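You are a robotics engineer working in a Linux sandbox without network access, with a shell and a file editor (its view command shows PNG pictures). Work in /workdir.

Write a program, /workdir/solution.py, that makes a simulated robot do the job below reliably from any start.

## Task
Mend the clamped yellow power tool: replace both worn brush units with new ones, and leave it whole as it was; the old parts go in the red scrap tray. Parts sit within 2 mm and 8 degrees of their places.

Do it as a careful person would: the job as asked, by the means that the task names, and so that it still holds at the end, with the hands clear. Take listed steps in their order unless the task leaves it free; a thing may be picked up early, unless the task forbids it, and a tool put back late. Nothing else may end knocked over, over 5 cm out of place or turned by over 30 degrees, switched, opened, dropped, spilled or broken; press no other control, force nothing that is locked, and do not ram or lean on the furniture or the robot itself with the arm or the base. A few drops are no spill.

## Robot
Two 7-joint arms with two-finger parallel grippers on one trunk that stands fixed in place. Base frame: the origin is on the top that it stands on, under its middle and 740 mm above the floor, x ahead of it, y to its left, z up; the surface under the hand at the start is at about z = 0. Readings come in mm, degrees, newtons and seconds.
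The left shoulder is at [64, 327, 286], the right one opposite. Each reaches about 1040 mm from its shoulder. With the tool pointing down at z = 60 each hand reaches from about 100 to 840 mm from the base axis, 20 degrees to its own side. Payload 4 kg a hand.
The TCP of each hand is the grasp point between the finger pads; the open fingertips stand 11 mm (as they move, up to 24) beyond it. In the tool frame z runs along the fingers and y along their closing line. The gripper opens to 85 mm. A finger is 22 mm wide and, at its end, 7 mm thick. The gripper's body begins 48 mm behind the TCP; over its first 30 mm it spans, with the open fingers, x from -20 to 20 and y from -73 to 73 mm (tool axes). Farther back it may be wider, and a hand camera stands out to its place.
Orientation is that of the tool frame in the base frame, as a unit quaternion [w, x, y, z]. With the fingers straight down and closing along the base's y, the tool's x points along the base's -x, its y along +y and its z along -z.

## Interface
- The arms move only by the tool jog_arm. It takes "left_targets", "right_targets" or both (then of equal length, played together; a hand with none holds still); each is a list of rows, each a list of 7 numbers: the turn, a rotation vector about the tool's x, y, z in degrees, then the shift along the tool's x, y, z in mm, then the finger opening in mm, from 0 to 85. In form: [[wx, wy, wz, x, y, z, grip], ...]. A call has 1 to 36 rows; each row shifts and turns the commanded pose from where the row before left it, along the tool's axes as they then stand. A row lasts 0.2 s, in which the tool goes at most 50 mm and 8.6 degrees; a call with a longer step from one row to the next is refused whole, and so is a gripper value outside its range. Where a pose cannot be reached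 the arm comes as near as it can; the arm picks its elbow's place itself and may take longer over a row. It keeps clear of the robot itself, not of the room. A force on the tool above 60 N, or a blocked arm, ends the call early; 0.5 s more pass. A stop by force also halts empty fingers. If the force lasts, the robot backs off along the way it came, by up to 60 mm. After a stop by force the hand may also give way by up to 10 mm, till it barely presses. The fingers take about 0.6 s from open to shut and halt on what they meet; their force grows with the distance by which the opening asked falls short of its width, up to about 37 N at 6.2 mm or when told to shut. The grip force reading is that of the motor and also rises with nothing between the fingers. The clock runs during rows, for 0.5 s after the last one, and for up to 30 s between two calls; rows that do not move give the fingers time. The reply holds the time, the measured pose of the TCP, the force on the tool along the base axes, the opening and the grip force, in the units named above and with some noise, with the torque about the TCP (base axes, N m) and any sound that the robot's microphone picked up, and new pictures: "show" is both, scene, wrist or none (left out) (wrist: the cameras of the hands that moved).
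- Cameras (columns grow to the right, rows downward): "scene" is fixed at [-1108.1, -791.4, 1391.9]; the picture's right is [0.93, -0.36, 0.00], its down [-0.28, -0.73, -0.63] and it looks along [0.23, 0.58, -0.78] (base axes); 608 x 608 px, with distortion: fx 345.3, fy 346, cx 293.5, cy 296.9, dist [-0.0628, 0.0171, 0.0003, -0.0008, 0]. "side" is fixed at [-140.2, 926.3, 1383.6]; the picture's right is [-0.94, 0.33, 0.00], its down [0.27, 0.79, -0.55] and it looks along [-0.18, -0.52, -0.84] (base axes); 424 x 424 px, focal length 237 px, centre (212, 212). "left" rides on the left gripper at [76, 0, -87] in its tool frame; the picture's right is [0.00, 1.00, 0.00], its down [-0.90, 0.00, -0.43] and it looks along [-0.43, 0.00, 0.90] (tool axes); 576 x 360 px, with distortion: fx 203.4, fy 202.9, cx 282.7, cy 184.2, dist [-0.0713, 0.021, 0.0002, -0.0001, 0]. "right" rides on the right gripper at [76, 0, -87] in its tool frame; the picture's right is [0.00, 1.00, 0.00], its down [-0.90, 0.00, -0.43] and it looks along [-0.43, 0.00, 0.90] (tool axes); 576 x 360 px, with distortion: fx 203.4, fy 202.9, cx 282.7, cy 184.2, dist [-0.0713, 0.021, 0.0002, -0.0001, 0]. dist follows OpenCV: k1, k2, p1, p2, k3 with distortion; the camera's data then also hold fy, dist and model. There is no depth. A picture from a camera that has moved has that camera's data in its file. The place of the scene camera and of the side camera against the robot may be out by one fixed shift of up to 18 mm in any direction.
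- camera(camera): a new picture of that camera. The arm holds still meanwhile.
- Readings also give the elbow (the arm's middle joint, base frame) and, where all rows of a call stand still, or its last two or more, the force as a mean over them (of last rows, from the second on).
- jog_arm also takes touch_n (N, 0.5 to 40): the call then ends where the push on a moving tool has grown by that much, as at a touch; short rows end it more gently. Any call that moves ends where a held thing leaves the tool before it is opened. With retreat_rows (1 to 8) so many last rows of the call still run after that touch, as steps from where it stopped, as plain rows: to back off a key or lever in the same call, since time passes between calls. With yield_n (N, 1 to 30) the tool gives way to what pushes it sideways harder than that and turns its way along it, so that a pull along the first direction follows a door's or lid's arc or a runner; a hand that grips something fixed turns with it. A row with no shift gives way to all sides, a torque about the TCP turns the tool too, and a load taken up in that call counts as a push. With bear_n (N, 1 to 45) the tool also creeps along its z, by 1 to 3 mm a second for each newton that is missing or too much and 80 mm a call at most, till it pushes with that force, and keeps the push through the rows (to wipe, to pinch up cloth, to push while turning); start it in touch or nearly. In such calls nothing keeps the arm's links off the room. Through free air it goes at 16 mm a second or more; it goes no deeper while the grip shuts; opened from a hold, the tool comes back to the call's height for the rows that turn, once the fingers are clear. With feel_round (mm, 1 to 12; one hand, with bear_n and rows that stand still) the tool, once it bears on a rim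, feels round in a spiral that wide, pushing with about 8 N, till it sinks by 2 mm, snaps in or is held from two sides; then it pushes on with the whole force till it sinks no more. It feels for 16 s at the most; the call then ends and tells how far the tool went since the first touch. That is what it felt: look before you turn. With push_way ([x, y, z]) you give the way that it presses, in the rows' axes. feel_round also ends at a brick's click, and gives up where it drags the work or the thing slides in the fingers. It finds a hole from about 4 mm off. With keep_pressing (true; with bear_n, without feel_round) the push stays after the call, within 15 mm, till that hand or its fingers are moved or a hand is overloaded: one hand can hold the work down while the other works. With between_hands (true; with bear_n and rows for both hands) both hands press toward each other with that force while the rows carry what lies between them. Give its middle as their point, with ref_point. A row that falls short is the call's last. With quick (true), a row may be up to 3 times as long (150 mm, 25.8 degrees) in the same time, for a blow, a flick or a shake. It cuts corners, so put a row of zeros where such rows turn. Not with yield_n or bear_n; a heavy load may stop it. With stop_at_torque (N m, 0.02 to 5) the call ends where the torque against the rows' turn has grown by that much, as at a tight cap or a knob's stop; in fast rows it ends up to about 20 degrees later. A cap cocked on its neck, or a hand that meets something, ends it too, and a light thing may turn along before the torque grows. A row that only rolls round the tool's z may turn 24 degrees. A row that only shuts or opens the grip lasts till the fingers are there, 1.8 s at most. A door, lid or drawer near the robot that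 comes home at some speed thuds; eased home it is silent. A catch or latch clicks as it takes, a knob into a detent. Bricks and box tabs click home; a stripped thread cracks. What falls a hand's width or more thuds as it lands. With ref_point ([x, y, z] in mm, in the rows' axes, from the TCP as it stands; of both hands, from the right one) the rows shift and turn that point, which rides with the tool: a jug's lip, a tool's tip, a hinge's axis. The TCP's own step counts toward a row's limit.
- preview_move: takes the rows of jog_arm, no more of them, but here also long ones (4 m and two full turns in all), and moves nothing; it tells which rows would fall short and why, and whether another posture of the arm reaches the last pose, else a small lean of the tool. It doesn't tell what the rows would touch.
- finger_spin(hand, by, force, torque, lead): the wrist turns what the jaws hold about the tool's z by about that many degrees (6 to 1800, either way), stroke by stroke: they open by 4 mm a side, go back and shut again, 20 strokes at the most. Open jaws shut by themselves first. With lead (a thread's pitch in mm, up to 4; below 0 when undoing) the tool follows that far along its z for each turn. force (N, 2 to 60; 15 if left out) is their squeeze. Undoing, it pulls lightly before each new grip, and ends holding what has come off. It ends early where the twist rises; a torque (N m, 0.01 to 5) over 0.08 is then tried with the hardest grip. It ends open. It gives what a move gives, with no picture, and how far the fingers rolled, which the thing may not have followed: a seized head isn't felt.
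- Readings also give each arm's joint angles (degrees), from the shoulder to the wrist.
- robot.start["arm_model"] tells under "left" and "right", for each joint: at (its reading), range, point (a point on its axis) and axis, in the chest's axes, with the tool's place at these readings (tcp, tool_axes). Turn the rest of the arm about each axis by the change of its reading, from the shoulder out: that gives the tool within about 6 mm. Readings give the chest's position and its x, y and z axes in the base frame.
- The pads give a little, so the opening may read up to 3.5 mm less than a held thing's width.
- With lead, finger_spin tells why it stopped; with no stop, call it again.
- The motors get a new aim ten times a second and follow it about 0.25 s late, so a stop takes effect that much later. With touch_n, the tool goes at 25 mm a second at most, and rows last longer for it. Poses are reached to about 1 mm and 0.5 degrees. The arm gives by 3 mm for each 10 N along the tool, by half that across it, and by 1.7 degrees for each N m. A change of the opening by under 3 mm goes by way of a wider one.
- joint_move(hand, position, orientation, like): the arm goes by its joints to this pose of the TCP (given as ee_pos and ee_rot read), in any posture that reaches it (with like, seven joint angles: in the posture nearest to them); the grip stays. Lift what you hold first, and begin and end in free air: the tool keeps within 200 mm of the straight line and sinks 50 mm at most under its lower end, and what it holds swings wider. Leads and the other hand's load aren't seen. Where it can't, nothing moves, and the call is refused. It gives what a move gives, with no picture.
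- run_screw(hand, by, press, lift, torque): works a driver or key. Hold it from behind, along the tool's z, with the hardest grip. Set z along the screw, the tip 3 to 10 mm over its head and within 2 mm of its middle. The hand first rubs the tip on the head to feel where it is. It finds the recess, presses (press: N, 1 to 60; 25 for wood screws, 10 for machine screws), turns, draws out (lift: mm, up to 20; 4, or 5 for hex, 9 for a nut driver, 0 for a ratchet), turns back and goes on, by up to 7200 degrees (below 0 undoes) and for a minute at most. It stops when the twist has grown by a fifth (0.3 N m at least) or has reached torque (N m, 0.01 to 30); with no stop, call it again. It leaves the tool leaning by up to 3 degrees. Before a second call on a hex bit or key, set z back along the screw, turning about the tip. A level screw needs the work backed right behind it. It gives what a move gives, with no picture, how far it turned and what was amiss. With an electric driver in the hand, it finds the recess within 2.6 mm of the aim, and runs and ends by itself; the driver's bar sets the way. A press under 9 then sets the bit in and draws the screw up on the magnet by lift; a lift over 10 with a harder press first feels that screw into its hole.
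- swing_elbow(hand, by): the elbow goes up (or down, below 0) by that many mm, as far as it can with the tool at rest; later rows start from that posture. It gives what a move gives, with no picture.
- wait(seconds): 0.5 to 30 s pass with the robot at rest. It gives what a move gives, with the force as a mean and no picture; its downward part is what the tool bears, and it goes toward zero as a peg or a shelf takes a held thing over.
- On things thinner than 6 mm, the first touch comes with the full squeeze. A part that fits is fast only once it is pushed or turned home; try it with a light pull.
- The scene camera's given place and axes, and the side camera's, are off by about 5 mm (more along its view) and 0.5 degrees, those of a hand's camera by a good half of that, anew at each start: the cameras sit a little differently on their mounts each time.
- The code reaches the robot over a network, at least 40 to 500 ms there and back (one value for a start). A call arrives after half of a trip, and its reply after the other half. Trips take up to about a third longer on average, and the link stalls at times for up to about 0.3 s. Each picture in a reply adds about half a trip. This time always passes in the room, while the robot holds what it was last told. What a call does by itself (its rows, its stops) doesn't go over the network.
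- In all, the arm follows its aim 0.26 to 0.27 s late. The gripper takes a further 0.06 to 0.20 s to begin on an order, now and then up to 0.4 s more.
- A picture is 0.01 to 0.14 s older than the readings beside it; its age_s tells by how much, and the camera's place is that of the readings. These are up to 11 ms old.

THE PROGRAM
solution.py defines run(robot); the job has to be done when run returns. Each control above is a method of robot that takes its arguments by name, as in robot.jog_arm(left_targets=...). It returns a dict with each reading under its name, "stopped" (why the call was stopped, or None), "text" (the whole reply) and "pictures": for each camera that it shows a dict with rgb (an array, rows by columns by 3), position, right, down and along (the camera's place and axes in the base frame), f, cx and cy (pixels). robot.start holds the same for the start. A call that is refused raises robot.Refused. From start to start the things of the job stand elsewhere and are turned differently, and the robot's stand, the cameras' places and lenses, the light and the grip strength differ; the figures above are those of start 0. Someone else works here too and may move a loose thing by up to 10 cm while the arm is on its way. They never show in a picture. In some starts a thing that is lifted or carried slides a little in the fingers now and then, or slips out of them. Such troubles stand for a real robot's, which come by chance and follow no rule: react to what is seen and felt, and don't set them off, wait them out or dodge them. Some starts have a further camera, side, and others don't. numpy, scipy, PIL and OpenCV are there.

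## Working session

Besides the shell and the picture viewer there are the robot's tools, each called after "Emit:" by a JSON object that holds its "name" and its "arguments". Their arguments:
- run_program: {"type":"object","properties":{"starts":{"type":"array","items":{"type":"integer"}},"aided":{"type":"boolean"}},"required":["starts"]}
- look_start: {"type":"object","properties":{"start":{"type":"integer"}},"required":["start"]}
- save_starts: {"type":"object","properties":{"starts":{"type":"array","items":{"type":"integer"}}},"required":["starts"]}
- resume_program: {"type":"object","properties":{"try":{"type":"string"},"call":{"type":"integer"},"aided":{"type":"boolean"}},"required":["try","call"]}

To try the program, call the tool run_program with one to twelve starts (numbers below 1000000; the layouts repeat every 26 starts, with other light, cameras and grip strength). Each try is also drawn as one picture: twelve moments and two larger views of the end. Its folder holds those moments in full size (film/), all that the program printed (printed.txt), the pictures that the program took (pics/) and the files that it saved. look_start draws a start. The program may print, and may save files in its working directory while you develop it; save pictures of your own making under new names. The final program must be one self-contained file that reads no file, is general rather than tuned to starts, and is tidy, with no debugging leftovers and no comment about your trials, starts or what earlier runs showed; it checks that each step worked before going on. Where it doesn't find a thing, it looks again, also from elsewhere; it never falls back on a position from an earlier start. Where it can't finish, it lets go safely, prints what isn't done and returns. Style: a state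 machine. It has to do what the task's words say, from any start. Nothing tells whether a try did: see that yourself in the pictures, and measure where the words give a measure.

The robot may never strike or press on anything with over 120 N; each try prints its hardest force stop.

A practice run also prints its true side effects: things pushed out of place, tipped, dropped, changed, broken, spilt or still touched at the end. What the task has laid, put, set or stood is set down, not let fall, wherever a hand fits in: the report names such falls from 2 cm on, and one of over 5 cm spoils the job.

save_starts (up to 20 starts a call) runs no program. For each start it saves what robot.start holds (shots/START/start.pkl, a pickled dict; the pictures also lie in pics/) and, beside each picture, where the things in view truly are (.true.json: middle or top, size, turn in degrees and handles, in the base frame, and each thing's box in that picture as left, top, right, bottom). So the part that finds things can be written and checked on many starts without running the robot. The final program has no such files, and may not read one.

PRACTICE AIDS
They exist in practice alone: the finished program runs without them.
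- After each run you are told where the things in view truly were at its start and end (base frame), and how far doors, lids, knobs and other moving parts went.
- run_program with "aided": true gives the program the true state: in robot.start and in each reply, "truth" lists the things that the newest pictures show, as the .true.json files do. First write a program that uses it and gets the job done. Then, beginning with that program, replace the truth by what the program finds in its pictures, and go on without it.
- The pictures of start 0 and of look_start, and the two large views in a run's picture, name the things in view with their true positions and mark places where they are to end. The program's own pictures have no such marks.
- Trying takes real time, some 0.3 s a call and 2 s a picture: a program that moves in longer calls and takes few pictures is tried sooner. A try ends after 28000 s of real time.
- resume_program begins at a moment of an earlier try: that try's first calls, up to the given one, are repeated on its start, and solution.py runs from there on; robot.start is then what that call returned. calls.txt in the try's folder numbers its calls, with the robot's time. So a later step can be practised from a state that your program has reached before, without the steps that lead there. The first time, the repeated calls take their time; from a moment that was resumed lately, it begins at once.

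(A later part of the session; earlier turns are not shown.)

```bash
cd /workdir; cat src/a_base.py src/b_vision.py
```

```text
"""Replaces both brush units of the clamped angle grinder, with the right arm and the camera on it.

Lengths are in mm and angles in degrees; a pose is a 4 x 4 matrix in the base frame unless said otherwise.
"""
import collections
import contextlib
import functools
import itertools
import re

import cv2
import numpy as np
from numpy.linalg import inv, norm
from scipy.optimize import least_squares
from scipy.spatial.transform import Rotation, Slerp
from scipy.special import ndtr


# ---------------------------------------------------------------- geometry

def vec(*values):
    return np.array(values, float)


def unit(v):
    return v / norm(v, axis=-1, keepdims=True)


def turn(*degrees):
    return Rotation.from_rotvec(degrees, degrees=True).as_matrix()


def rotvec(R):
    return Rotation.from_matrix(R[:3, :3]).as_rotvec(degrees=True)


def pose(place=(0, 0, 0), R=np.eye(3)):
    T = np.eye(4)
    T[:3, :3], T[:3, 3] = R, place
    return T


def apply(T, points):
    return np.asarray(points, float) @ T[:3, :3].T + T[:3, 3]


def raised(T, by):
    return pose((0, 0, by)) @ T


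def gap(a, b):
    """The distance and the angle between two poses."""
    return norm(a[:3, 3] - b[:3, 3]), norm(rotvec(inv(a) @ b))


def grid(xs, ys, z):
    return np.stack(np.meshgrid(xs, ys, [z], indexing='ij'), -1)[:, :, 0].astype(float)


def slant(T):
    """By how much a tool points away from straight down."""
    return np.degrees(np.arccos(np.clip(-T[2, 2], -1, 1)))


def tilt(T):
    """By how much a thing is off upright."""
    return 180 - slant(T)


class Shape:
    """A thing made of boxes, each given by its low and its high corner in the thing's own frame."""

    def __init__(self, *boxes):
        self.boxes = [(vec(*low), vec(*high)) for low, high in boxes]
        self.corners = np.array([corner for box in self.boxes for corner in itertools.product(*zip(*box))])
        self.middle = (self.corners.min(0) + self.corners.max(0)) / 2

    def resting(self, R, spot):
        """The pose in which it rests on a spot when turned by R."""
        middle = R @ self.middle
        return pose(spot - (middle[0], middle[1], (self.corners @ R[2]).min()), R)

    def spot(self, T):
        """The spot that it rests on in the pose T."""
        return np.r_[apply(T, self.middle)[:2], apply(T, self.corners)[:, 2].min()]

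    def distance(self, points):
        return np.min([norm(points - np.clip(points, low, high), axis=-1) for low, high in self.boxes], 0)

    def faces(self, eye):
        """The faces seen from a place in the thing's frame, box by box from the back to the front."""
        def order(a, b):
            (low_a, high_a), (low_b, high_b) = self.boxes[a], self.boxes[b]
            k = int(np.argmax(np.r_[low_b - high_a, low_a - high_b]))
            return np.sign(high_a[k] - eye[k] if k < 3 else eye[k - 3] - high_b[k - 3])

        layers = []
        for index in sorted(range(len(self.boxes)), key=functools.cmp_to_key(order)):
            low, high = self.boxes[index]
            quads = []
            for axis in range(3):
                u, v = (axis + 1) % 3, (axis + 2) % 3
                if not low[axis] <= eye[axis] <= high[axis] and min((high - low)[[u, v]]) > 0.1:
                    quad = np.tile(np.clip(eye, low, high), (4, 1))
                    quad[:, u], quad[:, v] = (low[u], high[u], high[u], low[u]), (low[v], low[v], high[v], high[v])
                    quads.append(quad if eye[axis] < low[axis] else quad[::-1])
            if quads:
                layers.append((index, np.array(quads)))
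        return layers

    def paint(self, view, T, pixels, blur, layers=None):
        """How much of each pixel each face fills, the box that each face belongs to, and whether it lies level."""
        layers = layers or self.faces(apply(inv(T), view.eye))
        faces = apply(T, np.concatenate([quads for _, quads in layers]))
        corners = view.project(faces)
        along = unit(np.roll(corners, -1, 1) - corners + 1e-9)
        inward = np.stack([-along[..., 1], along[..., 0]], -1)
        inside = ndtr((inward @ pixels.T - (inward * corners).sum(-1)[..., None]) / blur)
        fill = np.clip(inside[:, :2] + inside[:, 2:] - 1, 0, 1).prod(1)
        first = 0
        for _, quads in layers:
            fill[:first] *= np.clip(1 - fill[first:first + len(quads)].sum(0), 0, 1)
            first += len(quads)
        return fill.T, [index for index, quads in layers for _ in quads], np.ptp(faces[..., 2], axis=1) < 1


class Kind(Shape):
    """A thing to look for. Each part is a box, its colour, and the colours that it may show where it faces up."""

    def __init__(self, name, *parts):
        super().__init__(*[part[:2] for part in parts])
        self.name = name
        self.colours = vec(*[part[2] for part in parts])
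        self.lit = vec(*itertools.product(*[part[3:] or part[2:] for part in parts]))


# ---------------------------------------------------------------- the things of the job

WOOD, RED, BRASS = (150, 125, 88), (160, 32, 36), (130, 98, 34)
GREY, SOOT, BLACK = (95, 92, 86), (58, 54, 50), (38, 38, 38)

# A brush unit's origin is on top of it, over the middle of its body; x points to the carbon.
NEW = Kind('new brush unit',
           ((-6, -7.8, -24.5), (6, 7.8, -8), GREY, GREY, (215, 210, 198)),
           ((-2.3, -7.8, -8), (6, 7.8, -0.01), BRASS, (225, 180, 70)),
           ((-2.3, -7.8, -0.01), (6, 7.8, 0), BRASS, (160, 122, 42), (235, 195, 85), (255, 250, 200)),
           ((6, -3, -8), (6.01, 3, -1.2), BLACK),
           ((6, -3.9, -18.2), (8.7, 3.9, -10.9), BLACK))
WORN = Kind('worn brush unit', ((-6, -7.8, -24.5), (6, 7.8, -8), SOOT), ((-2.3, -7.8, -8), (6, 7.8, 0), SOOT))
TRAY = Kind('scrap tray', ((-55, -42.5, -22), (55, 42.5, 0), RED))
TRAY_FLOOR = 4

# The cover's origin is the middle of its top; x follows the arrow on its label, to the grinder's head.
COVER = Kind('tail cover',
             ((-44.5, -27, -26.3), (44.5, 27, -0.03), (205, 145, 30)),
             ((-21, -11, -0.03), (29, 11, -0.02), (65, 82, 80)),
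             ((-18, -9, -0.02), (14, 9, -0.01), (165, 168, 155)),
             ((17, -4, -0.02), (24, 4, -0.01), (235, 230, 210)))
LABEL = Shape(((-21, -11, -0.01), (29, 11, 0)))
TROUGH = Shape(((-44.5, -28, -5), (44.5, 28, -2)),          # the cover as it looks from below
               ((-44.5, -28, -26.3), (44.5, -25, -5)), ((-44.5, 25, -26.3), (44.5, 28, -5)))
COVER_CROWN = 2.4           # a fingertip meets the cover this far below the label's level
TAIL_LEVEL = 56             # height over the bench of the rim that the cover sits on

# The grinder (board, body, clamp, disc) and its two seated brush units, in the frame of its shut cover.
GRINDER = Shape(((-46, -54, -83), (250, 54, -67)), ((-50, -36, -67), (245, 36, 6)),
                ((75, -50, -67), (100, 50, -22)), ((145, -64, 6), (275, 64, 32)))
POCKETS = [pose((11.3, -18.5, -11.4), turn(0, 0, 90)), pose((11.3, 18.5, -11.4), turn(0, 0, -90))]

UPRIGHT = [np.eye(3)]
UPSIDE_DOWN = [turn(180, 0, 0)]
ANY_SIDE = UPRIGHT + [turn(90, 0, 0), turn(-90, 0, 0), turn(0, 90, 0), turn(0, -90, 0)] + UPSIDE_DOWN
STANCES = {COVER: UPRIGHT + UPSIDE_DOWN, NEW: ANY_SIDE, WORN: ANY_SIDE, TRAY: UPRIGHT}


# ---------------------------------------------------------------- vision

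class View:
    """A picture of the hand's camera, placed by the hand's pose and the camera's pose on the hand."""

    def __init__(self, picture, hand, mount):
        self.rgb, self.hand = picture['rgb'], hand
        self.K = vec((picture['f'], 0, picture['cx'] - 0.5),
                     (0, picture.get('fy', picture['f']), picture['cy'] - 0.5), (0, 0, 1))
        self.dist = vec(*picture.get('dist', np.zeros(5)))
        self.gain = np.clip(np.median(self.rgb[:len(self.rgb) // 2, :, 2]) / WOOD[2], 0.7, 2.5)
        self.remount(mount)

    def remount(self, mount):
        T = self.hand @ mount
        self.R, self.eye = T[:3, :3], T[:3, 3]

    def exposed(self, colours):
        return np.minimum(self.gain * np.asarray(colours), 255)

    def project(self, points):
        q = (np.asarray(points, float) - self.eye) @ self.R
        x, y = np.moveaxis(np.clip(q[..., :2] / np.maximum(q[..., 2:], 1e-3), -3, 3), -1, 0)
        k1, k2, p1, p2, k3 = self.dist
        r = x * x + y * y
        s = 1 + r * (k1 + r * (k2 + r * k3))
        x, y = x * s + 2 * p1 * x * y + p2 * (r + 2 * x * x), y * s + 2 * p2 * x * y + p1 * (r + 2 * y * y)
        return np.stack([x, y], -1) * self.K.diagonal()[:2] + self.K[:2, 2]

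    def bearings(self, pixels):
        flat = cv2.undistortPointsIter(np.asarray(pixels, float).reshape(-1, 1, 2), self.K, self.dist, None, None,
                                       (cv2.TERM_CRITERIA_COUNT, 20, 0)).reshape(-1, 2)
        return unit(np.c_[flat, np.ones(len(flat))])

    def on_level(self, pixel, z):
        ray = self.R @ self.bearings(pixel)[0]
        return self.eye + ray * (z - self.eye[2]) / min(ray[2], -1e-3)

    def sample(self, points):
        """The colours at a grid of points; black where they are out of sight."""
        uv = self.project(points).astype(np.float32)
        return cv2.remap(self.rgb, uv[..., 0], uv[..., 1], cv2.INTER_CUBIC)

    def colour(self, T, xs, ys):
        """The median colour of a patch of the plane z = 0 of the pose T."""
        return np.median(self.sample(apply(T, grid(np.linspace(*xs, 7), np.linspace(*ys, 7), 0))), (0, 1))


def matched(views):
    """For each two views that overlap: both of them, and the bearings in each of the features that they share."""
    sift = cv2.SIFT_create(contrastThreshold=0.015, enable_precise_upscale=True)
    found = []
    for view in views:
        keys, descriptors = sift.detectAndCompute(cv2.cvtColor(view.rgb, cv2.COLOR_RGB2GRAY), None)
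        if len(keys) > 1:
            found.append((view, view.bearings([key.pt for key in keys]), descriptors))
    pairs = []
    for (a, rays_a, of_a), (b, rays_b, of_b) in itertools.combinations(found, 2):
        good = [m for m, rival in cv2.BFMatcher().knnMatch(of_a, of_b, k=2) if m.distance < 0.7 * rival.distance]
        rays_a, rays_b = rays_a[[m.queryIdx for m in good]], rays_b[[m.trainIdx for m in good]]
        off_hand = norm(rays_a - rays_b, axis=1) > 0.02
        if off_hand.sum() >= 5 and norm(a.eye - b.eye) > 25:
            pairs.append((a, b, rays_a[off_hand], rays_b[off_hand]))
    return pairs


def calibrate(views, mount):
    """The camera's pose on the hand that makes the views agree, and how many matched features bear it out."""
    pairs = matched(views)
    if not pairs:
        return mount, 0

    def misses(x):
        """By how many pixels each pair of matched rays fails to meet."""
        for view in views:
            view.remount(mount @ pose(x[:3], turn(*x[3:])))
        out = []
        for a, b, rays_a, rays_b in pairs:
            rays_a, rays_b = rays_a @ a.R.T, rays_b @ b.R.T
            across_a, across_b = np.cross(b.eye - a.eye, rays_a), np.cross(b.eye - a.eye, rays_b)
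            out.append(a.K[0, 0] * (across_a * rays_b).sum(1) / np.sqrt((across_a ** 2 + across_b ** 2).sum(1)))
        return np.concatenate(out)

    x = np.zeros(6)
    for scale in (3., 0.7, 0.2):
        x = least_squares(misses, x, loss='cauchy', f_scale=scale).x
    return mount @ pose(x[:3], turn(*x[3:])), int((np.abs(misses(x)) < 0.5).sum())


def tones(rgb):
    """Brightness, yellowness and redness on a log scale, so that the light only adds a constant."""
    return (np.log(rgb + 12.) @ vec((0.2, 0.5, 1), (0.2, 0.5, -1), (0.2, -1, 0))).astype(np.float32)


def distinct(hits, kind):
    """Of (likeness, pose) pairs that lie on one another, the best one; the best of all comes first."""
    kept = []
    for likeness, T in sorted(hits, key=lambda hit: -hit[0]):
        if all(norm(kind.spot(T) - kind.spot(other)) > 0.6 * norm(np.ptp(kind.corners, axis=0)) for _, other in kept):
            kept.append((likeness, T))
    return kept


def match(view, kind, spot, reach, least, yaw_step=15, stances=None):
    """The resting poses within reach of a spot whose drawing is at least so much like the picture."""
    play = np.abs(view.project(spot + reach * vec((1, 0, 0), (0, 1, 0))) - view.project(spot)).max(0)
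    span = np.ptp(view.project(spot + kind.corners), axis=0).max()
    step = int(np.clip(span / 20, 1, 8))
    border = max(2.5, 11 * view.K[0, 0] / norm(spot - view.eye) / step)
    height, width = np.array(view.rgb.shape[:2]) // step
    scene = tones(cv2.resize(view.rgb[:height * step, :width * step], (width, height), interpolation=cv2.INTER_AREA))
    ground = view.exposed(WOOD)
    hits = []
    for stance, yaw in itertools.product(stances or STANCES[kind], range(0, 360, yaw_step)):
        T = kind.resting(turn(0, 0, yaw) @ stance, spot)
        corners = view.project(apply(T, kind.corners)) / step
        low, high = np.floor(corners.min(0) - border).astype(int), np.ceil(corners.max(0) + border).astype(int)
        start = np.maximum(low - play / step, 0).astype(int)
        stop = np.minimum(high + play / step, (width, height)).astype(int)
        if (stop - start < high - low).any():
            continue
        pixels = np.mgrid[low[1]:high[1], low[0]:high[0]][::-1].reshape(2, -1).T * step + (step - 1) / 2
        fill, owner, level = kind.paint(view, T, pixels, 0.4 + 0.5 * step)
        colours = view.exposed(np.where(level[:, None], kind.lit[:, owner], kind.colours[owner]))
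        drawings = tones(fill @ (colours - ground) + ground).reshape(-1, *(high - low)[::-1], 3)
        window = scene[start[1]:stop[1], start[0]:stop[0]]
        likeness = np.max([cv2.matchTemplate(window, drawing, cv2.TM_CCOEFF_NORMED) for drawing in drawings], 0)
        middle = apply(T, kind.middle)
        while likeness.max() >= least:
            _, best, _, at = cv2.minMaxLoc(likeness)
            seen = view.on_level(view.project(middle) + (start + at - low) * step, middle[2])
            hits.append((best, pose(seen - middle) @ T))
            cv2.circle(likeness, at, int(0.6 * span / step) + 1, -1, -1)
    return distinct(hits, kind)


def scan(view, kind, level, least):
    """Like match, for a thing that stands upright anywhere on a level that the view shows beyond the fingers."""
    height, width = view.rgb.shape[:2]
    hits = []
    for pixel in itertools.product(np.linspace(0.07, 0.93, 9) * width, np.linspace(0.09, 0.55, 4) * height):
        spot = view.on_level(pixel, level)
        far = norm(spot - view.eye)
        if far < 1.7 * (view.eye[2] - level):
            hits += match(view, kind, spot, 0.19 * far, least, yaw_step=30, stances=UPRIGHT)
    return distinct(hits, kind)


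def changes(before, now, kind):
    """The spots of about a kind's size in which two views from one place show the bench differently."""
    cell = 2
    spots = grid(np.arange(-100, 520, cell), np.arange(-620, 480, cell), 6)
    old, new = before.sample(spots), now.sample(spots)
    in_sight = cv2.erode(np.uint8(old.any(-1) & new.any(-1)), np.ones((13, 13), np.uint8))
    unlike = norm(cv2.GaussianBlur(tones(new) - tones(old), None, 1.2), axis=-1) > 0.18
    _, _, stats, middles = cv2.connectedComponentsWithStats(
        cv2.morphologyEx(in_sight * unlike, cv2.MORPH_OPEN, np.ones((3, 3), np.uint8)))
    sizes = stats[:, cv2.CC_STAT_AREA] * cell ** 2 / np.prod(np.sort(np.ptp(kind.corners, axis=0))[1:])
    return [vec(*spots[0, 0, :2] + cell * middle[::-1], 0) for middle in middles[(0.2 < sizes) & (sizes < 4)]]


class Patch:
    """The pixels of a view on a thing and a margin round it, taken as flat faces before a smooth ground."""

    def __init__(self, view, shape, T, margin, mix):
        self.view, self.shape = view, shape
        self.layers = shape.faces(apply(inv(T), view.eye))
        corners = view.project(apply(T, shape.corners))
        size = view.rgb.shape[1::-1]
        low = np.clip(corners.min(0) - margin - 2, 0, size).astype(int)
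        high = np.clip(corners.max(0) + margin + 3, 0, size).astype(int)
        pixels = np.mgrid[low[0]:high[0], low[1]:high[1]].reshape(2, -1).T
        filled = shape.paint(view, T, pixels, abs(margin), self.layers)[0].sum(1)
        self.pixels = pixels[filled > (0.16 if margin > 0 else 0.84)]
        self.values = view.rgb[self.pixels[:, 1], self.pixels[:, 0]] @ mix
        self.ramp = np.c_[np.ones(len(self.pixels)), (self.pixels - corners.mean(0)) / 20]

    def misfit(self, T, blur):
        """What the best colours leave unexplained; faces of one box are kept alike."""
        fill, owner, _ = self.shape.paint(self.view, T, self.pixels, blur, self.layers)
        A = np.c_[fill @ np.eye(len(self.shape.boxes))[owner], (1 - fill.sum(1))[:, None] * self.ramp, fill]
        ridge = np.r_[np.full(A.shape[1] - len(owner), 1e-3), np.full(len(owner), 2.)]
        return (A @ np.linalg.solve(A.T @ A + np.diag(ridge), A.T @ self.values) - self.values).ravel()

    def contrast(self):
        return (self.values - self.ramp @ np.linalg.lstsq(self.ramp, self.values, rcond=None)[0]).ravel()


def fit(views, shape, T, play, margin=3., mix=np.eye(3) - 0.6 * np.outer(WOOD, WOOD) / np.dot(WOOD, WOOD)):
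    """Refines a pose and tells what share of the pictures' contrast it explains.

    play is the error to expect along and about each of the thing's axes, 0 where there is none. mix turns rgb
    into the channels to compare; by default it plays down the shadows on the bench.
    """
    free = np.flatnonzero(play)

    def placed(x):
        change = np.zeros(6)
        change[free] = x[:-1]
        return T @ pose(change[:3], turn(*change[3:]))

    def misfit(x):
        return np.concatenate([patch.misfit(placed(x), x[-1]) for patch in patches] + [12 * x[:-1] / vec(*play)[free]])

    x = np.r_[np.zeros(len(free)), 1.]
    bounds = np.r_[np.full(len(free), -25), 0.45], np.r_[np.full(len(free), 25), 2.]
    for _ in range(3):
        patches = [Patch(view, shape, placed(x), margin, mix) for view in views]
        patches = [patch for patch in patches if len(patch.pixels) > 30]
        if not patches:
            return T, 0.
        x = least_squares(misfit, x, bounds=bounds, loss='soft_l1', f_scale=8., ftol=1e-4, max_nfev=20).x
    return placed(x), 1 - (misfit(x) ** 2).sum() / (1 + sum((patch.contrast() ** 2).sum() for patch in patches))


def refine(views, kind, T, play):
    """Like fit. The cover's label gives its place and which way it points; upside down its ends look alike."""
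    def arrow(T):
        return sum(view.colour(T, (18, 21), (-3, 3))[1] - view.colour(T, (24, 27), (side * 6, side * 8))[1]
                   for view in views for side in (1, -1))

    if kind is not COVER:
        return fit(views, kind, T, play)
    if tilt(T) > 90:
        T, explained = fit(views, TROUGH, T, (3, 3, 0, 0, 0, 8), mix=vec((0.3,), (0,), (-1,)))
        return max(T, T @ pose(R=turn(0, 0, 180)), key=lambda T: T[0, 0]), explained
    T, explained = fit(views, LABEL, T, play, margin=5., mix=vec((1,), (0,), (-1,)))
    return max(T, T @ pose(2 * LABEL.middle * (1, 0, 0), turn(0, 0, 180)), key=arrow), explained


class Bench:
    """What views from high above tell of the bench ahead of the robot's feet."""

    CELL = 3
    SPOTS = grid(np.arange(150, 660, CELL), np.arange(-660, 660, CELL), 0)

    def __init__(self, views, home):
        bare = known = False
        for view in views:
            shades = tones(view.sample(self.SPOTS))
            unlike = np.abs(shades - np.median(shades[:70, 100:-100], (0, 1)))
            bare |= (unlike < (0.3, 0.17, 0.24)).all(-1)
            known |= (unlike < (0.55, 0.12, 0.2)).all(-1)
            for share in np.linspace(0, 0.27, 8):
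                known |= GRINDER.distance(apply(inv(home), self.SPOTS + share * (view.eye - self.SPOTS))) < 8
        areas = cv2.connectedComponents(np.uint8(self.depth(known) > 12))[1]
        open_bench = self.depth((areas == 0) | ~np.isin(areas, areas[0])) < 14
        open_bench[0] = True
        large = self.depth(self.depth(~open_bench) < 45) < 55
        behind_front = cv2.dilate(np.float32(self.CELL * large * np.cumsum(large, 0)), np.ones((1, 17)))
        self.height = np.minimum(4 * behind_front, 290)             # large things may be as tall as a leaflet stand
        self.room = self.depth(np.pad(bare, 1))[1:-1, 1:-1]         # the width of bare wood round each spot

    def depth(self, mask):
        return self.CELL * cv2.distanceTransform(mask.astype(np.uint8), cv2.DIST_L2, 5)

    def clearance(self, points):
        """How far points keep above the large things."""
        cells = ((points - self.SPOTS[0, 0])[..., :2] // self.CELL).astype(int)
        height = self.height[tuple(np.clip(cells, 0, np.subtract(self.height.shape, 1)).T)] * (cells[..., 0] >= 0)
        return np.where(height > 0, points[..., 2] - height, np.inf).min()


def content(view, home, pocket):
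    """What a pocket shows: a brass cap as bright as the housing, one as grey as the switch, or a yellow floor."""
    cap, housing = view.colour(home @ pocket, (-0.5, 4.2), (-5, 5)), view.colour(home, (50, 62), (-10, 10))
    if cap[1] > 0.85 * housing[1]:
        return 'new'
    red, _, blue = cap / view.colour(raised(home, -18), (-33, -23), (-6, 6))
    return 'worn' if red < 1.68 * blue else 'empty'


def soot(view, tray):
    """The square millimetres of the scrap tray that look darker and less red than the rest of it."""
    cells = apply(tray, grid(np.arange(-50, 51), np.arange(-38, 39), -10))
    red, green, _ = np.moveaxis(view.sample(cells) + 1., -1, 0)
    return cells[(red < 0.6 * np.median(red)) & (red / green < 0.6 * np.median(red / green))]
```

```bash
cd /workdir; cat src/c_arm.py src/d_skills.py
```

```text
# ---------------------------------------------------------------- the arm

DOWN = np.diag([-1., 1., -1.])          # the tool's axes with the fingers down, closing along the base's y
ON_TOP = np.diag([1., -1., -1.])        # the axes of a thing held from above, in the tool's frame
FINGERTIP = 24.1                        # how far the shut fingers reach beyond the TCP
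POSTS = vec((64, -327), (0, 0), (64, 327))      # where the arms and the trunk stand
SHOULDER = vec(64, -334, 286)
FOLDED = 255                            # the wrist, 310 behind the TCP, can come no nearer to the shoulder
AHEAD = 520                             # the hand keeps within this x, clear of the wall behind the bench
WRIST = [(45 * np.cos(a), 45 * np.sin(a), z) for a in np.arange(8) * np.pi / 4 for z in (-90, -140, -190)]
HAND = np.r_[grid((-20, 20), np.linspace(-73, 73, 7), -48).reshape(-1, 3), WRIST,
             Shape(((58, -22, -105), (94, 22, -75))).corners]


class Trouble(Exception):
    """A step did not work out."""


class OutOfReach(Trouble):
    """The arm has no way to a pose."""


class NotFound(Trouble):
    """A thing was not seen from anywhere."""


class Slipped(Trouble):
    """What was held has left the fingers."""

    def __init__(self, kind):
        super().__init__(f'the {kind.name} has left the fingers')
        self.kind = kind


class Arm:
    """The right arm. aim is the pose that it was last told, pose the one that it reads, sound the last one heard."""

    def __init__(self, robot):
        self.robot, self.sound = robot, ''
        self.read(robot.start)
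        self.aim, self.grip = self.pose, 85.
        self.load = self.held = self.narrowest = None   # the kind in the fingers, its pose in the tool, its least width
        picture = robot.start['pictures']['right']
        u, _, v = np.linalg.svd(vec(picture['right'], picture['down'], picture['along']).T)
        self.mount = inv(self.pose) @ pose(picture['position'], u @ v)

    def read(self, reply):
        self.pose = pose(reply['right_ee_pos'], Rotation.from_quat(np.roll(reply['right_ee_rot'], -1)).as_matrix())
        self.opening, self.squeeze = reply['right_opening'], reply['right_grasp_force']
        *_, self.sound = self.sound, *re.findall(r'^heard:.*\b(\w+)', reply.get('text', ''), re.MULTILINE)

    def look(self):
        return View(self.robot.camera(camera='right')['pictures']['right'], self.pose, self.mount)

    def rows(self, way):
        steps = [inv(a) @ b for a, b in zip([self.aim, *way], way)]
        return [[*rotvec(step).tolist(), *step[:3, 3].tolist(), float(self.grip)] for step in steps]

    def preview(self, way):
        return self.robot.preview_move(right_targets=self.rows(way))['text']

    def jog(self, way, **options):
        """Makes one call and tells whether it was stopped."""
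        reply = self.robot.jog_arm(right_targets=self.rows(way), **options)
        self.read(reply)
        miss = inv(way[-1]) @ self.pose
        if reply['stopped'] or np.greater(gap(way[-1], self.pose), (3.5, 2.)).any():
            self.aim = self.pose
        elif way[-1] is not self.aim:
            self.aim = way[-1] @ pose(0.25 * miss[:3, 3], turn(*0.25 * rotvec(miss)))
        if self.load and (self.squeeze < 6 or self.opening < self.narrowest - 1.5):
            lost, self.load = self.load, None
            raise Slipped(lost)
        return bool(reply['stopped'])

    def paced(self, way, pace):
        """Poses along a way, one for each row: at most pace apart, and ever closer towards the end."""
        way = np.array([self.aim, *way])
        lengths = [max(np.multiply(gap(a, b), (1, pace / 8))) + 1e-3 for a, b in zip(way, way[1:])]
        marks = np.cumsum([0] + lengths)
        sizes = []
        while sum(sizes) < marks[-1]:
            sizes.append(min(pace, 1.5 * 1.8 ** len(sizes)))
        at = np.minimum(np.cumsum(sizes[::-1]) / sum(sizes), 1) * marks[-1]
        places = np.transpose([np.interp(at, marks, way[:, k, 3]) for k in range(3)])
        return list(map(pose, places, Slerp(marks, Rotation.from_matrix(way[:, :3, :3]))(at).as_matrix()))

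    def follow(self, way, pace, **options):
        """Goes along a way, in as many calls as it takes, and tells whether it was stopped."""
        poses = self.paced(way, pace)
        return any(self.jog(poses[first:first + 36], **options) for first in range(0, len(poses), 36))

    def move(self, *way, pace=35):
        """Goes along a way through free air; if it is held up, it goes back."""
        if all(max(gap(self.aim, T)) < 0.7 for T in way):
            return
        way = [self.aim, *way]
        if self.follow(way[1:], pace) or np.greater(gap(way[-1], self.pose), (8, 4)).any():
            passed = max(1, np.argmin([sum(gap(T, self.pose)) for T in way]))
            self.follow(way[:passed][::-1], pace / 2)
            raise OutOfReach('the arm was held up on its way')

    def touch(self, goal, force, pace=4):
        """Goes towards a pose until it meets that force; tells how far short of the pose it ends."""
        way = unit(goal[:3, 3] - self.aim[:3, 3])
        self.follow([goal], pace, touch_n=force)
        return (goal - self.pose)[:3, 3] @ way

    def descend(self, goal):
        """Goes straight to a pose; downwards it feels its way."""
        start = self.aim
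        if start[2, 3] < goal[2, 3] + 3:
            self.move(goal)
        elif self.touch(goal, 8, pace=5) > 3:
            self.move(start, pace=12)
            raise OutOfReach('the hand met something on its way down')

    def feel_round(self):
        self.jog([self.aim] * 4, bear_n=10, feel_round=4)
        self.aim = self.pose

    def back_off(self, by, pace=12):
        self.move(self.aim @ pose((0, 0, -by)), pace=pace)

    def set_fingers(self, opening):
        self.load = None
        if opening != self.grip:
            self.grip = opening
            self.jog([self.aim] * 3)

    def let_go(self):
        self.set_fingers(min(self.opening + 16, 85))
        self.back_off(30)

    def grasp(self, kind, held, narrowest, widest):
        """Shuts the fingers and tells whether they hold a thing of that width; if not, they open again."""
        before = self.grip
        self.set_fingers(max(narrowest - 8, 2))
        self.jog([self.aim] * 2)
        if self.squeeze > 8 and narrowest < self.opening < widest:
            self.load, self.held, self.narrowest = kind, held, narrowest
        else:
            self.set_fingers(before)
        return self.load is not None

    def outline(self):
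        """Points on the hand and on what it holds, in the tool's frame."""
        half = self.opening / 2 + 8
        fingers = Shape(((-11, -half, -25), (11, half, FINGERTIP))).corners
        return np.vstack([HAND, fingers] + ([apply(self.held, self.load.corners)] if self.load else []))


# ---------------------------------------------------------------- grips

# tool is the tool's pose in the thing's frame, held the thing's pose in the tool once the pads have squared it.
Grip = collections.namedtuple('Grip', 'tool held narrowest widest')

COVER_GRIP = pose((0, 0, -4.4), ON_TOP)
UNIT_GRIP = pose((2.5, 0, 16), ON_TOP)


def cover_grips(T):
    """Ways to take the cover by its sides, those that are fit for closing it first."""
    tools = [inv(COVER_GRIP) @ pose(R=turn(0, pitch, 0)) for pitch in (0, 12, -12)]
    tools += [pose(COVER.middle, turn(0, 0, side) @ turn(0, pitch, 0) @ ON_TOP) @ pose((0, 0, -14))
              for pitch, side in itertools.product((0, -45, -90, 180, 135), (0, 180))]
    return [Grip(tool, inv(tool), 50, 62) for tool in tools if slant(T @ tool) < 50]


def unit_grips(T):
    """Ways to take a brush unit from the bench, those that are fit for seating it first."""
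    grips = []
    for pitch, side, roll in itertools.product((0, 45, -45, 90, -90, 135, -135), (0, 180, 90, -90),
                                               (0, 10, -10, 18, -18, 25, -25)):
        tip, narrowest = ((-2.5, 0, -8.1), 13) if pitch == side == 0 else ((0, 0, -14), 10)
        square, tool = [pose(tip, turn(0, 0, side) @ turn(0, pitch, 0) @ turn(angle, 0, 0) @ ON_TOP)
                        @ pose((0, 0, -FINGERTIP)) for angle in (0, roll)]
        if slant(T @ tool) < 50 and abs((T @ square)[2, 1]) < 0.3:
            headroom = apply(T @ tool, grid((-11, 11), (-20, 20), FINGERTIP))[..., 2].min() - NEW.spot(T)[2]
            back = pose((0, 0, max(0, 1.5 - headroom) / (T @ tool)[2, 2]))
            grips.append(Grip(tool @ back, inv(square @ back), narrowest, 19))
    return grips


def scrap_grips(T):
    """Ways to pick up a worn unit however it lies; the pads square it as they shut."""
    heading = np.degrees(np.arctan2(*T[1::-1, np.argmin(abs(T[2, :3]) + (0.1, 0.1, 0))]))
    grips = []
    for lean, yaw in itertools.product((0, -18, 18, -35, 35), (0, 180, 90, 270, 45, 135, 225, 315)):
        tip = WORN.spot(T) + (0, 0, 1.5 + 11 * abs(np.sin(np.radians(lean))))
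        tool = inv(T) @ pose(tip, turn(0, 0, heading + yaw) @ turn(0, lean, 0) @ ON_TOP) @ pose((0, 0, -FINGERTIP))
        grips.append(Grip(tool, inv(tool), 9.5, 30))
    return grips


def pocket_grips():
    """A seated unit is taken by its cap, with the camera over either side of it."""
    return [Grip(tool, inv(tool), 11, 19) for tool in (inv(UNIT_GRIP) @ pose(R=turn(0, 0, yaw)) for yaw in (0, 180))]


GRIPS = {COVER: cover_grips, NEW: unit_grips, WORN: scrap_grips}
OPENING = {COVER: 72, NEW: 32, WORN: 42}        # how wide the fingers are as they come down round a loose thing


def leanings(T, angles):
    """A pose leant about its origin by these angles, first the ways that take the wrist off the robot's body."""
    def room(leant):
        return norm(apply(leant, (0, 0, -150))[:2] - POSTS, axis=1).min()

    for angle in angles:
        axes = np.arange(8 if angle else 1) * np.pi / 4
        turns = [turn(angle * np.cos(axis), angle * np.sin(axis), 0) for axis in axes]
        yield from sorted((pose(T[:3, 3], R @ T[:3, :3]) for R in turns), key=room, reverse=True)[:4]


def turnings(start, goal, shares):
    """Ways to turn the tool: its z takes the shortest arc, and it rolls either way round, evenly, late or early."""
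    arc = unit(np.cross(start[:, 2], goal[:, 2]) + 1e-9) * np.degrees(np.arccos(min(start[:, 2] @ goal[:, 2], 1)))
    roll = rotvec(start.T @ turn(*-arc) @ goal)[2]
    ways = list(itertools.product((shares, 2 * shares - 1, 2 * shares), (roll, roll - 360 * np.sign(roll))))
    for timing, angle in ways if abs(roll) > 45 else ways[:1]:
        yield [turn(*share * arc) @ start @ turn(0, 0, part * angle) for share, part in zip(shares, timing.clip(0, 1))]


# ---------------------------------------------------------------- skills

# Pairs of poses to search from: high over the bench, and looking back at what stands by the robot's feet.
HIGH_LOOKOUTS = [[pose((x, y + shift, 330), DOWN) for shift in (40, -40)]
                 for x, y in ((230, -20), (420, -20), (250, -330), (250, 220))]
BACK_LOOKOUT = [pose((115, y, 215), turn(roll, 15, 0) @ ON_TOP) for y, roll in ((-10, 10), (75, 0))]


class Skills:
    """Getting about, finding things, taking and leaving them."""

    def __init__(self, robot):
        self.arm = Arm(robot)
        self.home = None                                        # the shut cover's pose, which places the grinder
        self.bench = None
        self.places = {COVER: [], NEW: [], WORN: [], TRAY: []}  # the spots where each kind was last seen
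        self.untouched = []                                     # views from lookouts before anything was moved
        self.misses = []                                        # the spots that did not turn out as they looked
        self.trail = []                                         # the poses that the hand has looked from

    def clearance(self, points):
        """How near points come to the grinder and to the large things on the bench."""
        if self.home is None:
            return np.inf
        return min(GRINDER.distance(apply(inv(self.home), points)).min(), self.bench.clearance(points))

    def fits(self, T):
        """Whether a pose leaves room for the hand and for the elbow."""
        outline, wrist = apply(T, self.arm.outline()), apply(T, (0, 0, -310))
        return (self.clearance(np.vstack([outline, wrist - (0, 0, 60)])) > 4 and apply(T, HAND)[:, 2].min() > 12
                and max(*outline[:, 0], wrist[0] + 50) < AHEAD and norm(wrist - SHOULDER) > FOLDED)

    def better_grips(self, kind, T):
        """The grips on a thing that there is room for and that are nearer to its top than the last one."""
        return sorted((grip for grip in GRIPS[kind](T) if slant(grip.tool) < slant(self.arm.held) - 30
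                       and self.fits(T @ grip.tool)), key=lambda grip: slant(grip.tool))

    def missed(self, spot, within):
        return sum(norm(miss[:2] - spot[:2]) < within for miss in self.misses)

    def routes(self, goal):
        """Ways from above the hand to above a pose, in front of the trunk, each one level and then staying low."""
        start, outline = self.arm.aim, self.arm.outline()
        shares = np.linspace(0, 1, 17)
        places = np.outer(1 - shares, start[:2, 3]) + np.outer(shares, goal[:2, 3])
        radius = min(*norm(places[[0, -1]], axis=1), 170)
        places[1:-1, 0] = np.maximum(places[1:-1, 0], np.sqrt(np.maximum(radius ** 2 - places[1:-1, 1] ** 2, 0)))
        apart = norm(places - places[:, None], axis=-1)
        for turns in turnings(start[:3, :3], goal[:3, :3], shares):
            way = [pose((*place, 0), R) for place, R in zip(places, turns)]
            lowest = max(min(start[2, 3], goal[2, 3]), 110 if np.greater(gap(way[0], way[-1]), (80, 45)).any() else 0)
            floors = [next(level for level in itertools.count(lowest, 6)
                           if self.clearance(apply(raised(T, level), outline)) >= 12) for T in way]
            high, low = max(start[2, 3], goal[2, 3], *floors), (floors - np.maximum(apart - 15, 0)).max(1)
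            yield [raised(T, high) for T in way]
            if low.min() < high - 15:
                yield list(map(raised, way, low))

    def go(self, goals, above=0., opening=None):
        """Goes to so far above the first of these poses that is in reach, and tells which that is."""
        arm = self.arm
        for index, goal in enumerate(goals):
            stop = raised(goal, above)
            for way in self.routes(stop):
                verdict = arm.preview([*way, stop, goal])
                if 'no clear posture' in verdict:
                    break
                if 'every row is in reach' in verdict:
                    arm.move(way[0])
                    if opening is not None:
                        arm.set_fingers(opening)
                    arm.move(*way[1:])
                    arm.descend(stop)
                    return index
        raise OutOfReach('the place is out of reach')

    def look_from(self, goals, opening=None):
        self.go(goals, opening=opening)
        self.trail.append(self.arm.aim)
        return self.arm.look()

    def look_at(self, spot, far):
        """A view of a spot, from that far off or else from further."""
        return self.look_from(filter(self.fits, (
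            T @ pose((-35, 0, -far - more)) for more, yaw in itertools.product((0, 40, 80), (0, -90))
            for T in leanings(pose(spot, turn(0, 0, yaw) @ DOWN), (0, 22)))))

    def views_from(self, poses):
        """A view from each of the poses that is in reach."""
        views = []
        for T in poses:
            with contextlib.suppress(OutOfReach):
                views.append(self.look_from([T], None if self.arm.load else 85))
        return views

    def credible(self, view, kind, hits, least):
        """The hits that are not far off, hidden or part of something else, marked down for misses near them."""
        others = [spot for other in (TRAY, COVER) if other is not kind for spot in self.places[other][:1]]
        kept = []
        for likeness, T in hits:
            middle = apply(T, kind.middle)
            sight_line = np.linspace(middle, middle + 70 * (view.eye - middle) / (view.eye - middle)[2], 15)
            hidden = (middle[2] < TAIL_LEVEL or tilt(T) > 45) and self.clearance(sight_line) <= 0
            apart = all(norm(middle - spot) > 56 for spot in others)
            likeness -= 0.1 * self.missed(middle, 15)
            if likeness >= least and norm(middle) < 620 and apart and not hidden:
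                kept.append((likeness, T))
        return distinct(kept, kind)

    def suggested(self, views, kind):
        """The spots where far views seem to show a kind, first those that they agree on best.

        From afar, what is dark or has fallen over can be told from the bench's marks only by its being new there.
        """
        def support(spot):
            return sum(likeness - 0.5 for likeness, T in hits if norm(kind.spot(T) - spot) < 12)

        hits = []
        for view in views:
            seen = [] if kind is WORN else scan(view, kind, 0, 0.5)
            for before in self.untouched:
                if max(gap(before.hand, view.hand)) < 5:
                    seen += [(likeness + 0.2, T) for spot in changes(before, view, kind)
                             for likeness, T in match(view, kind, spot, 15, 0.3, yaw_step=30)]
            hits += self.credible(view, kind, seen, 0.5)
        spots = sorted((kind.spot(T) for _, T in distinct(hits, kind)), key=support, reverse=True)
        return [spot for spot in spots[:3] if support(spot) > 0.07]

    def leads(self, kind):
        """Spots to look at: where a kind was last seen, then wherever wider views suggest."""
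        while self.places[kind]:
            yield self.places[kind][0]
            last = self.places[kind].pop(0)
            if kind is not WORN:
                with contextlib.suppress(OutOfReach):
                    yield from self.suggested([self.look_at(last, 220)], kind)
        for lookout in [HIGH_LOOKOUTS[0], BACK_LOOKOUT] + ([] if kind is WORN else HIGH_LOOKOUTS[1:]):
            yield from self.suggested(self.views_from(lookout), kind)

    def locate(self, kind):
        """A close view of a kind, and the poses that it shows it in: clearly near a lead, or fairly right at it."""
        for spot in self.leads(kind):
            with contextlib.suppress(OutOfReach):
                view = self.look_at(spot, 95)
                for reach, least in (20 if kind is WORN else 60, 0.6), (12, 0.48):
                    if hits := self.credible(view, kind, match(view, kind, spot, reach, least), least):
                        self.places[kind] = ([kind.spot(T) for _, T in hits]
                                             + [old for old in self.places[kind] if norm(old - spot) > reach])
                        return view, [T for _, T in hits]
        raise NotFound(f'no {kind.name} is to be seen')

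    def examine(self, kind, T, earlier):
        """The exact pose of a thing right under the hand, from a new view and an earlier one."""
        view = self.arm.look()
        for _, seen in match(view, kind, kind.spot(T), 14, 0.48, yaw_step=10)[:1]:
            seen, explained = refine([earlier, view], kind, seen, (3, 3, 3, *8 * abs(seen[2, :3]).round()))
            if explained > 0.55:
                return seen
        self.misses.append(kind.spot(T))
        raise Trouble(f'the {kind.name} is not where it was seen')

    def take(self, kind, hover, in_the_open):
        """Finds a loose thing, grasps it and lifts it off its ground; in the open every grip has room."""
        arm = self.arm
        view, found = self.locate(kind)
        for _ in range(3):
            options = [(T, grip) for grips in itertools.zip_longest(*map(GRIPS[kind], found))
                       for T, grip in zip(found, grips) if grip]
            roomy = [(T, grip) for T, grip in options if in_the_open or self.fits(T @ grip.tool)]
            options = roomy + options if kind is COVER else roomy
            try:
                seen, grip = options[self.go([T @ grip.tool for T, grip in options], hover, OPENING[kind])]
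            except OutOfReach:
                self.misses += map(kind.spot, found)
                raise
            found = [T := self.examine(kind, seen, view)]
            if gap(T, seen)[1] < 20:
                break
        else:
            raise Trouble(f'the views disagree on how the {kind.name} lies')
        self.reach_for(kind, T, grip, hover)
        upward = abs(T[2, :3]).round()
        there, explained = refine([arm.look()], kind, T, (*2 - 2 * upward, *4 * upward))
        if explained < 0.4 or gap(there, T)[0] > 4:
            raise Trouble(f'the {kind.name} is not between the fingers')
        self.seize(kind, T, grip)
        arm.move(raised(arm.aim, 14), pace=4)

    def pick_up(self, kind, T, grips):
        """Takes a thing whose pose is known with the first of these grips that there is room for."""
        grips = [grip for grip in grips if self.fits(T @ grip.tool)]
        grip = grips[self.go([T @ grip.tool for grip in grips], 20, OPENING[kind])]
        self.reach_for(kind, T, grip, 20)
        self.seize(kind, T, grip)
        self.arm.move(raised(self.arm.aim, 14), pace=4)

    def reach_for(self, kind, T, grip, hover):
        """Brings the open fingers round a thing; one that lies over can be gripped above a low rim next to it."""
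        self.arm.move(raised(T @ grip.tool, hover), pace=8)
        if self.arm.touch(T @ grip.tool, 4) > (7 if tilt(T) > 45 else 3):
            self.misses.append(kind.spot(T))
            raise Trouble(f'the fingers met something on their way to the {kind.name}')

    def seize(self, kind, T, grip):
        """Shuts the fingers on a thing in the pose T, which centres it between them."""
        off = (inv(self.arm.pose) @ T - inv(grip.tool))[:3, 3] * (1, 0, 1)
        if not self.arm.grasp(kind, pose(off) @ grip.held, grip.narrowest, grip.widest):
            self.misses.append(kind.spot(T))
            raise Trouble(f'the fingers did not get hold of the {kind.name}')
        self.places[kind] = [spot for spot in self.places[kind] if norm(spot - kind.spot(T)) > 20]

    def set_down(self, goals):
        """Lowers what is held until it touches, at the first of these poses that is in reach; gives its pose."""
        arm = self.arm
        slide = min(FINGERTIP - apply(arm.held, arm.load.corners)[:, 2].min(), 22)      # the most that it can hang low
        goal = goals[self.go(goals, slide + 14)]
        if not 1.5 < arm.touch(raised(goal, -22), 3, pace=3) < 25 + slide:
            self.misses.append(goal[:3, 3])
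            raise Trouble(f'the {arm.load.name} did not meet the ground where it should')
        arm.let_go()
        return goal @ arm.held

    def press(self, goals, force):
        """Presses with shut fingers at the first of these poses in reach; tells how far above it they stop."""
        goal = goals[self.go(goals, 10, opening=0)]
        proud = self.arm.touch(raised(goal, -8), force, pace=1.5) - 8
        self.arm.back_off(15)
        return proud
```

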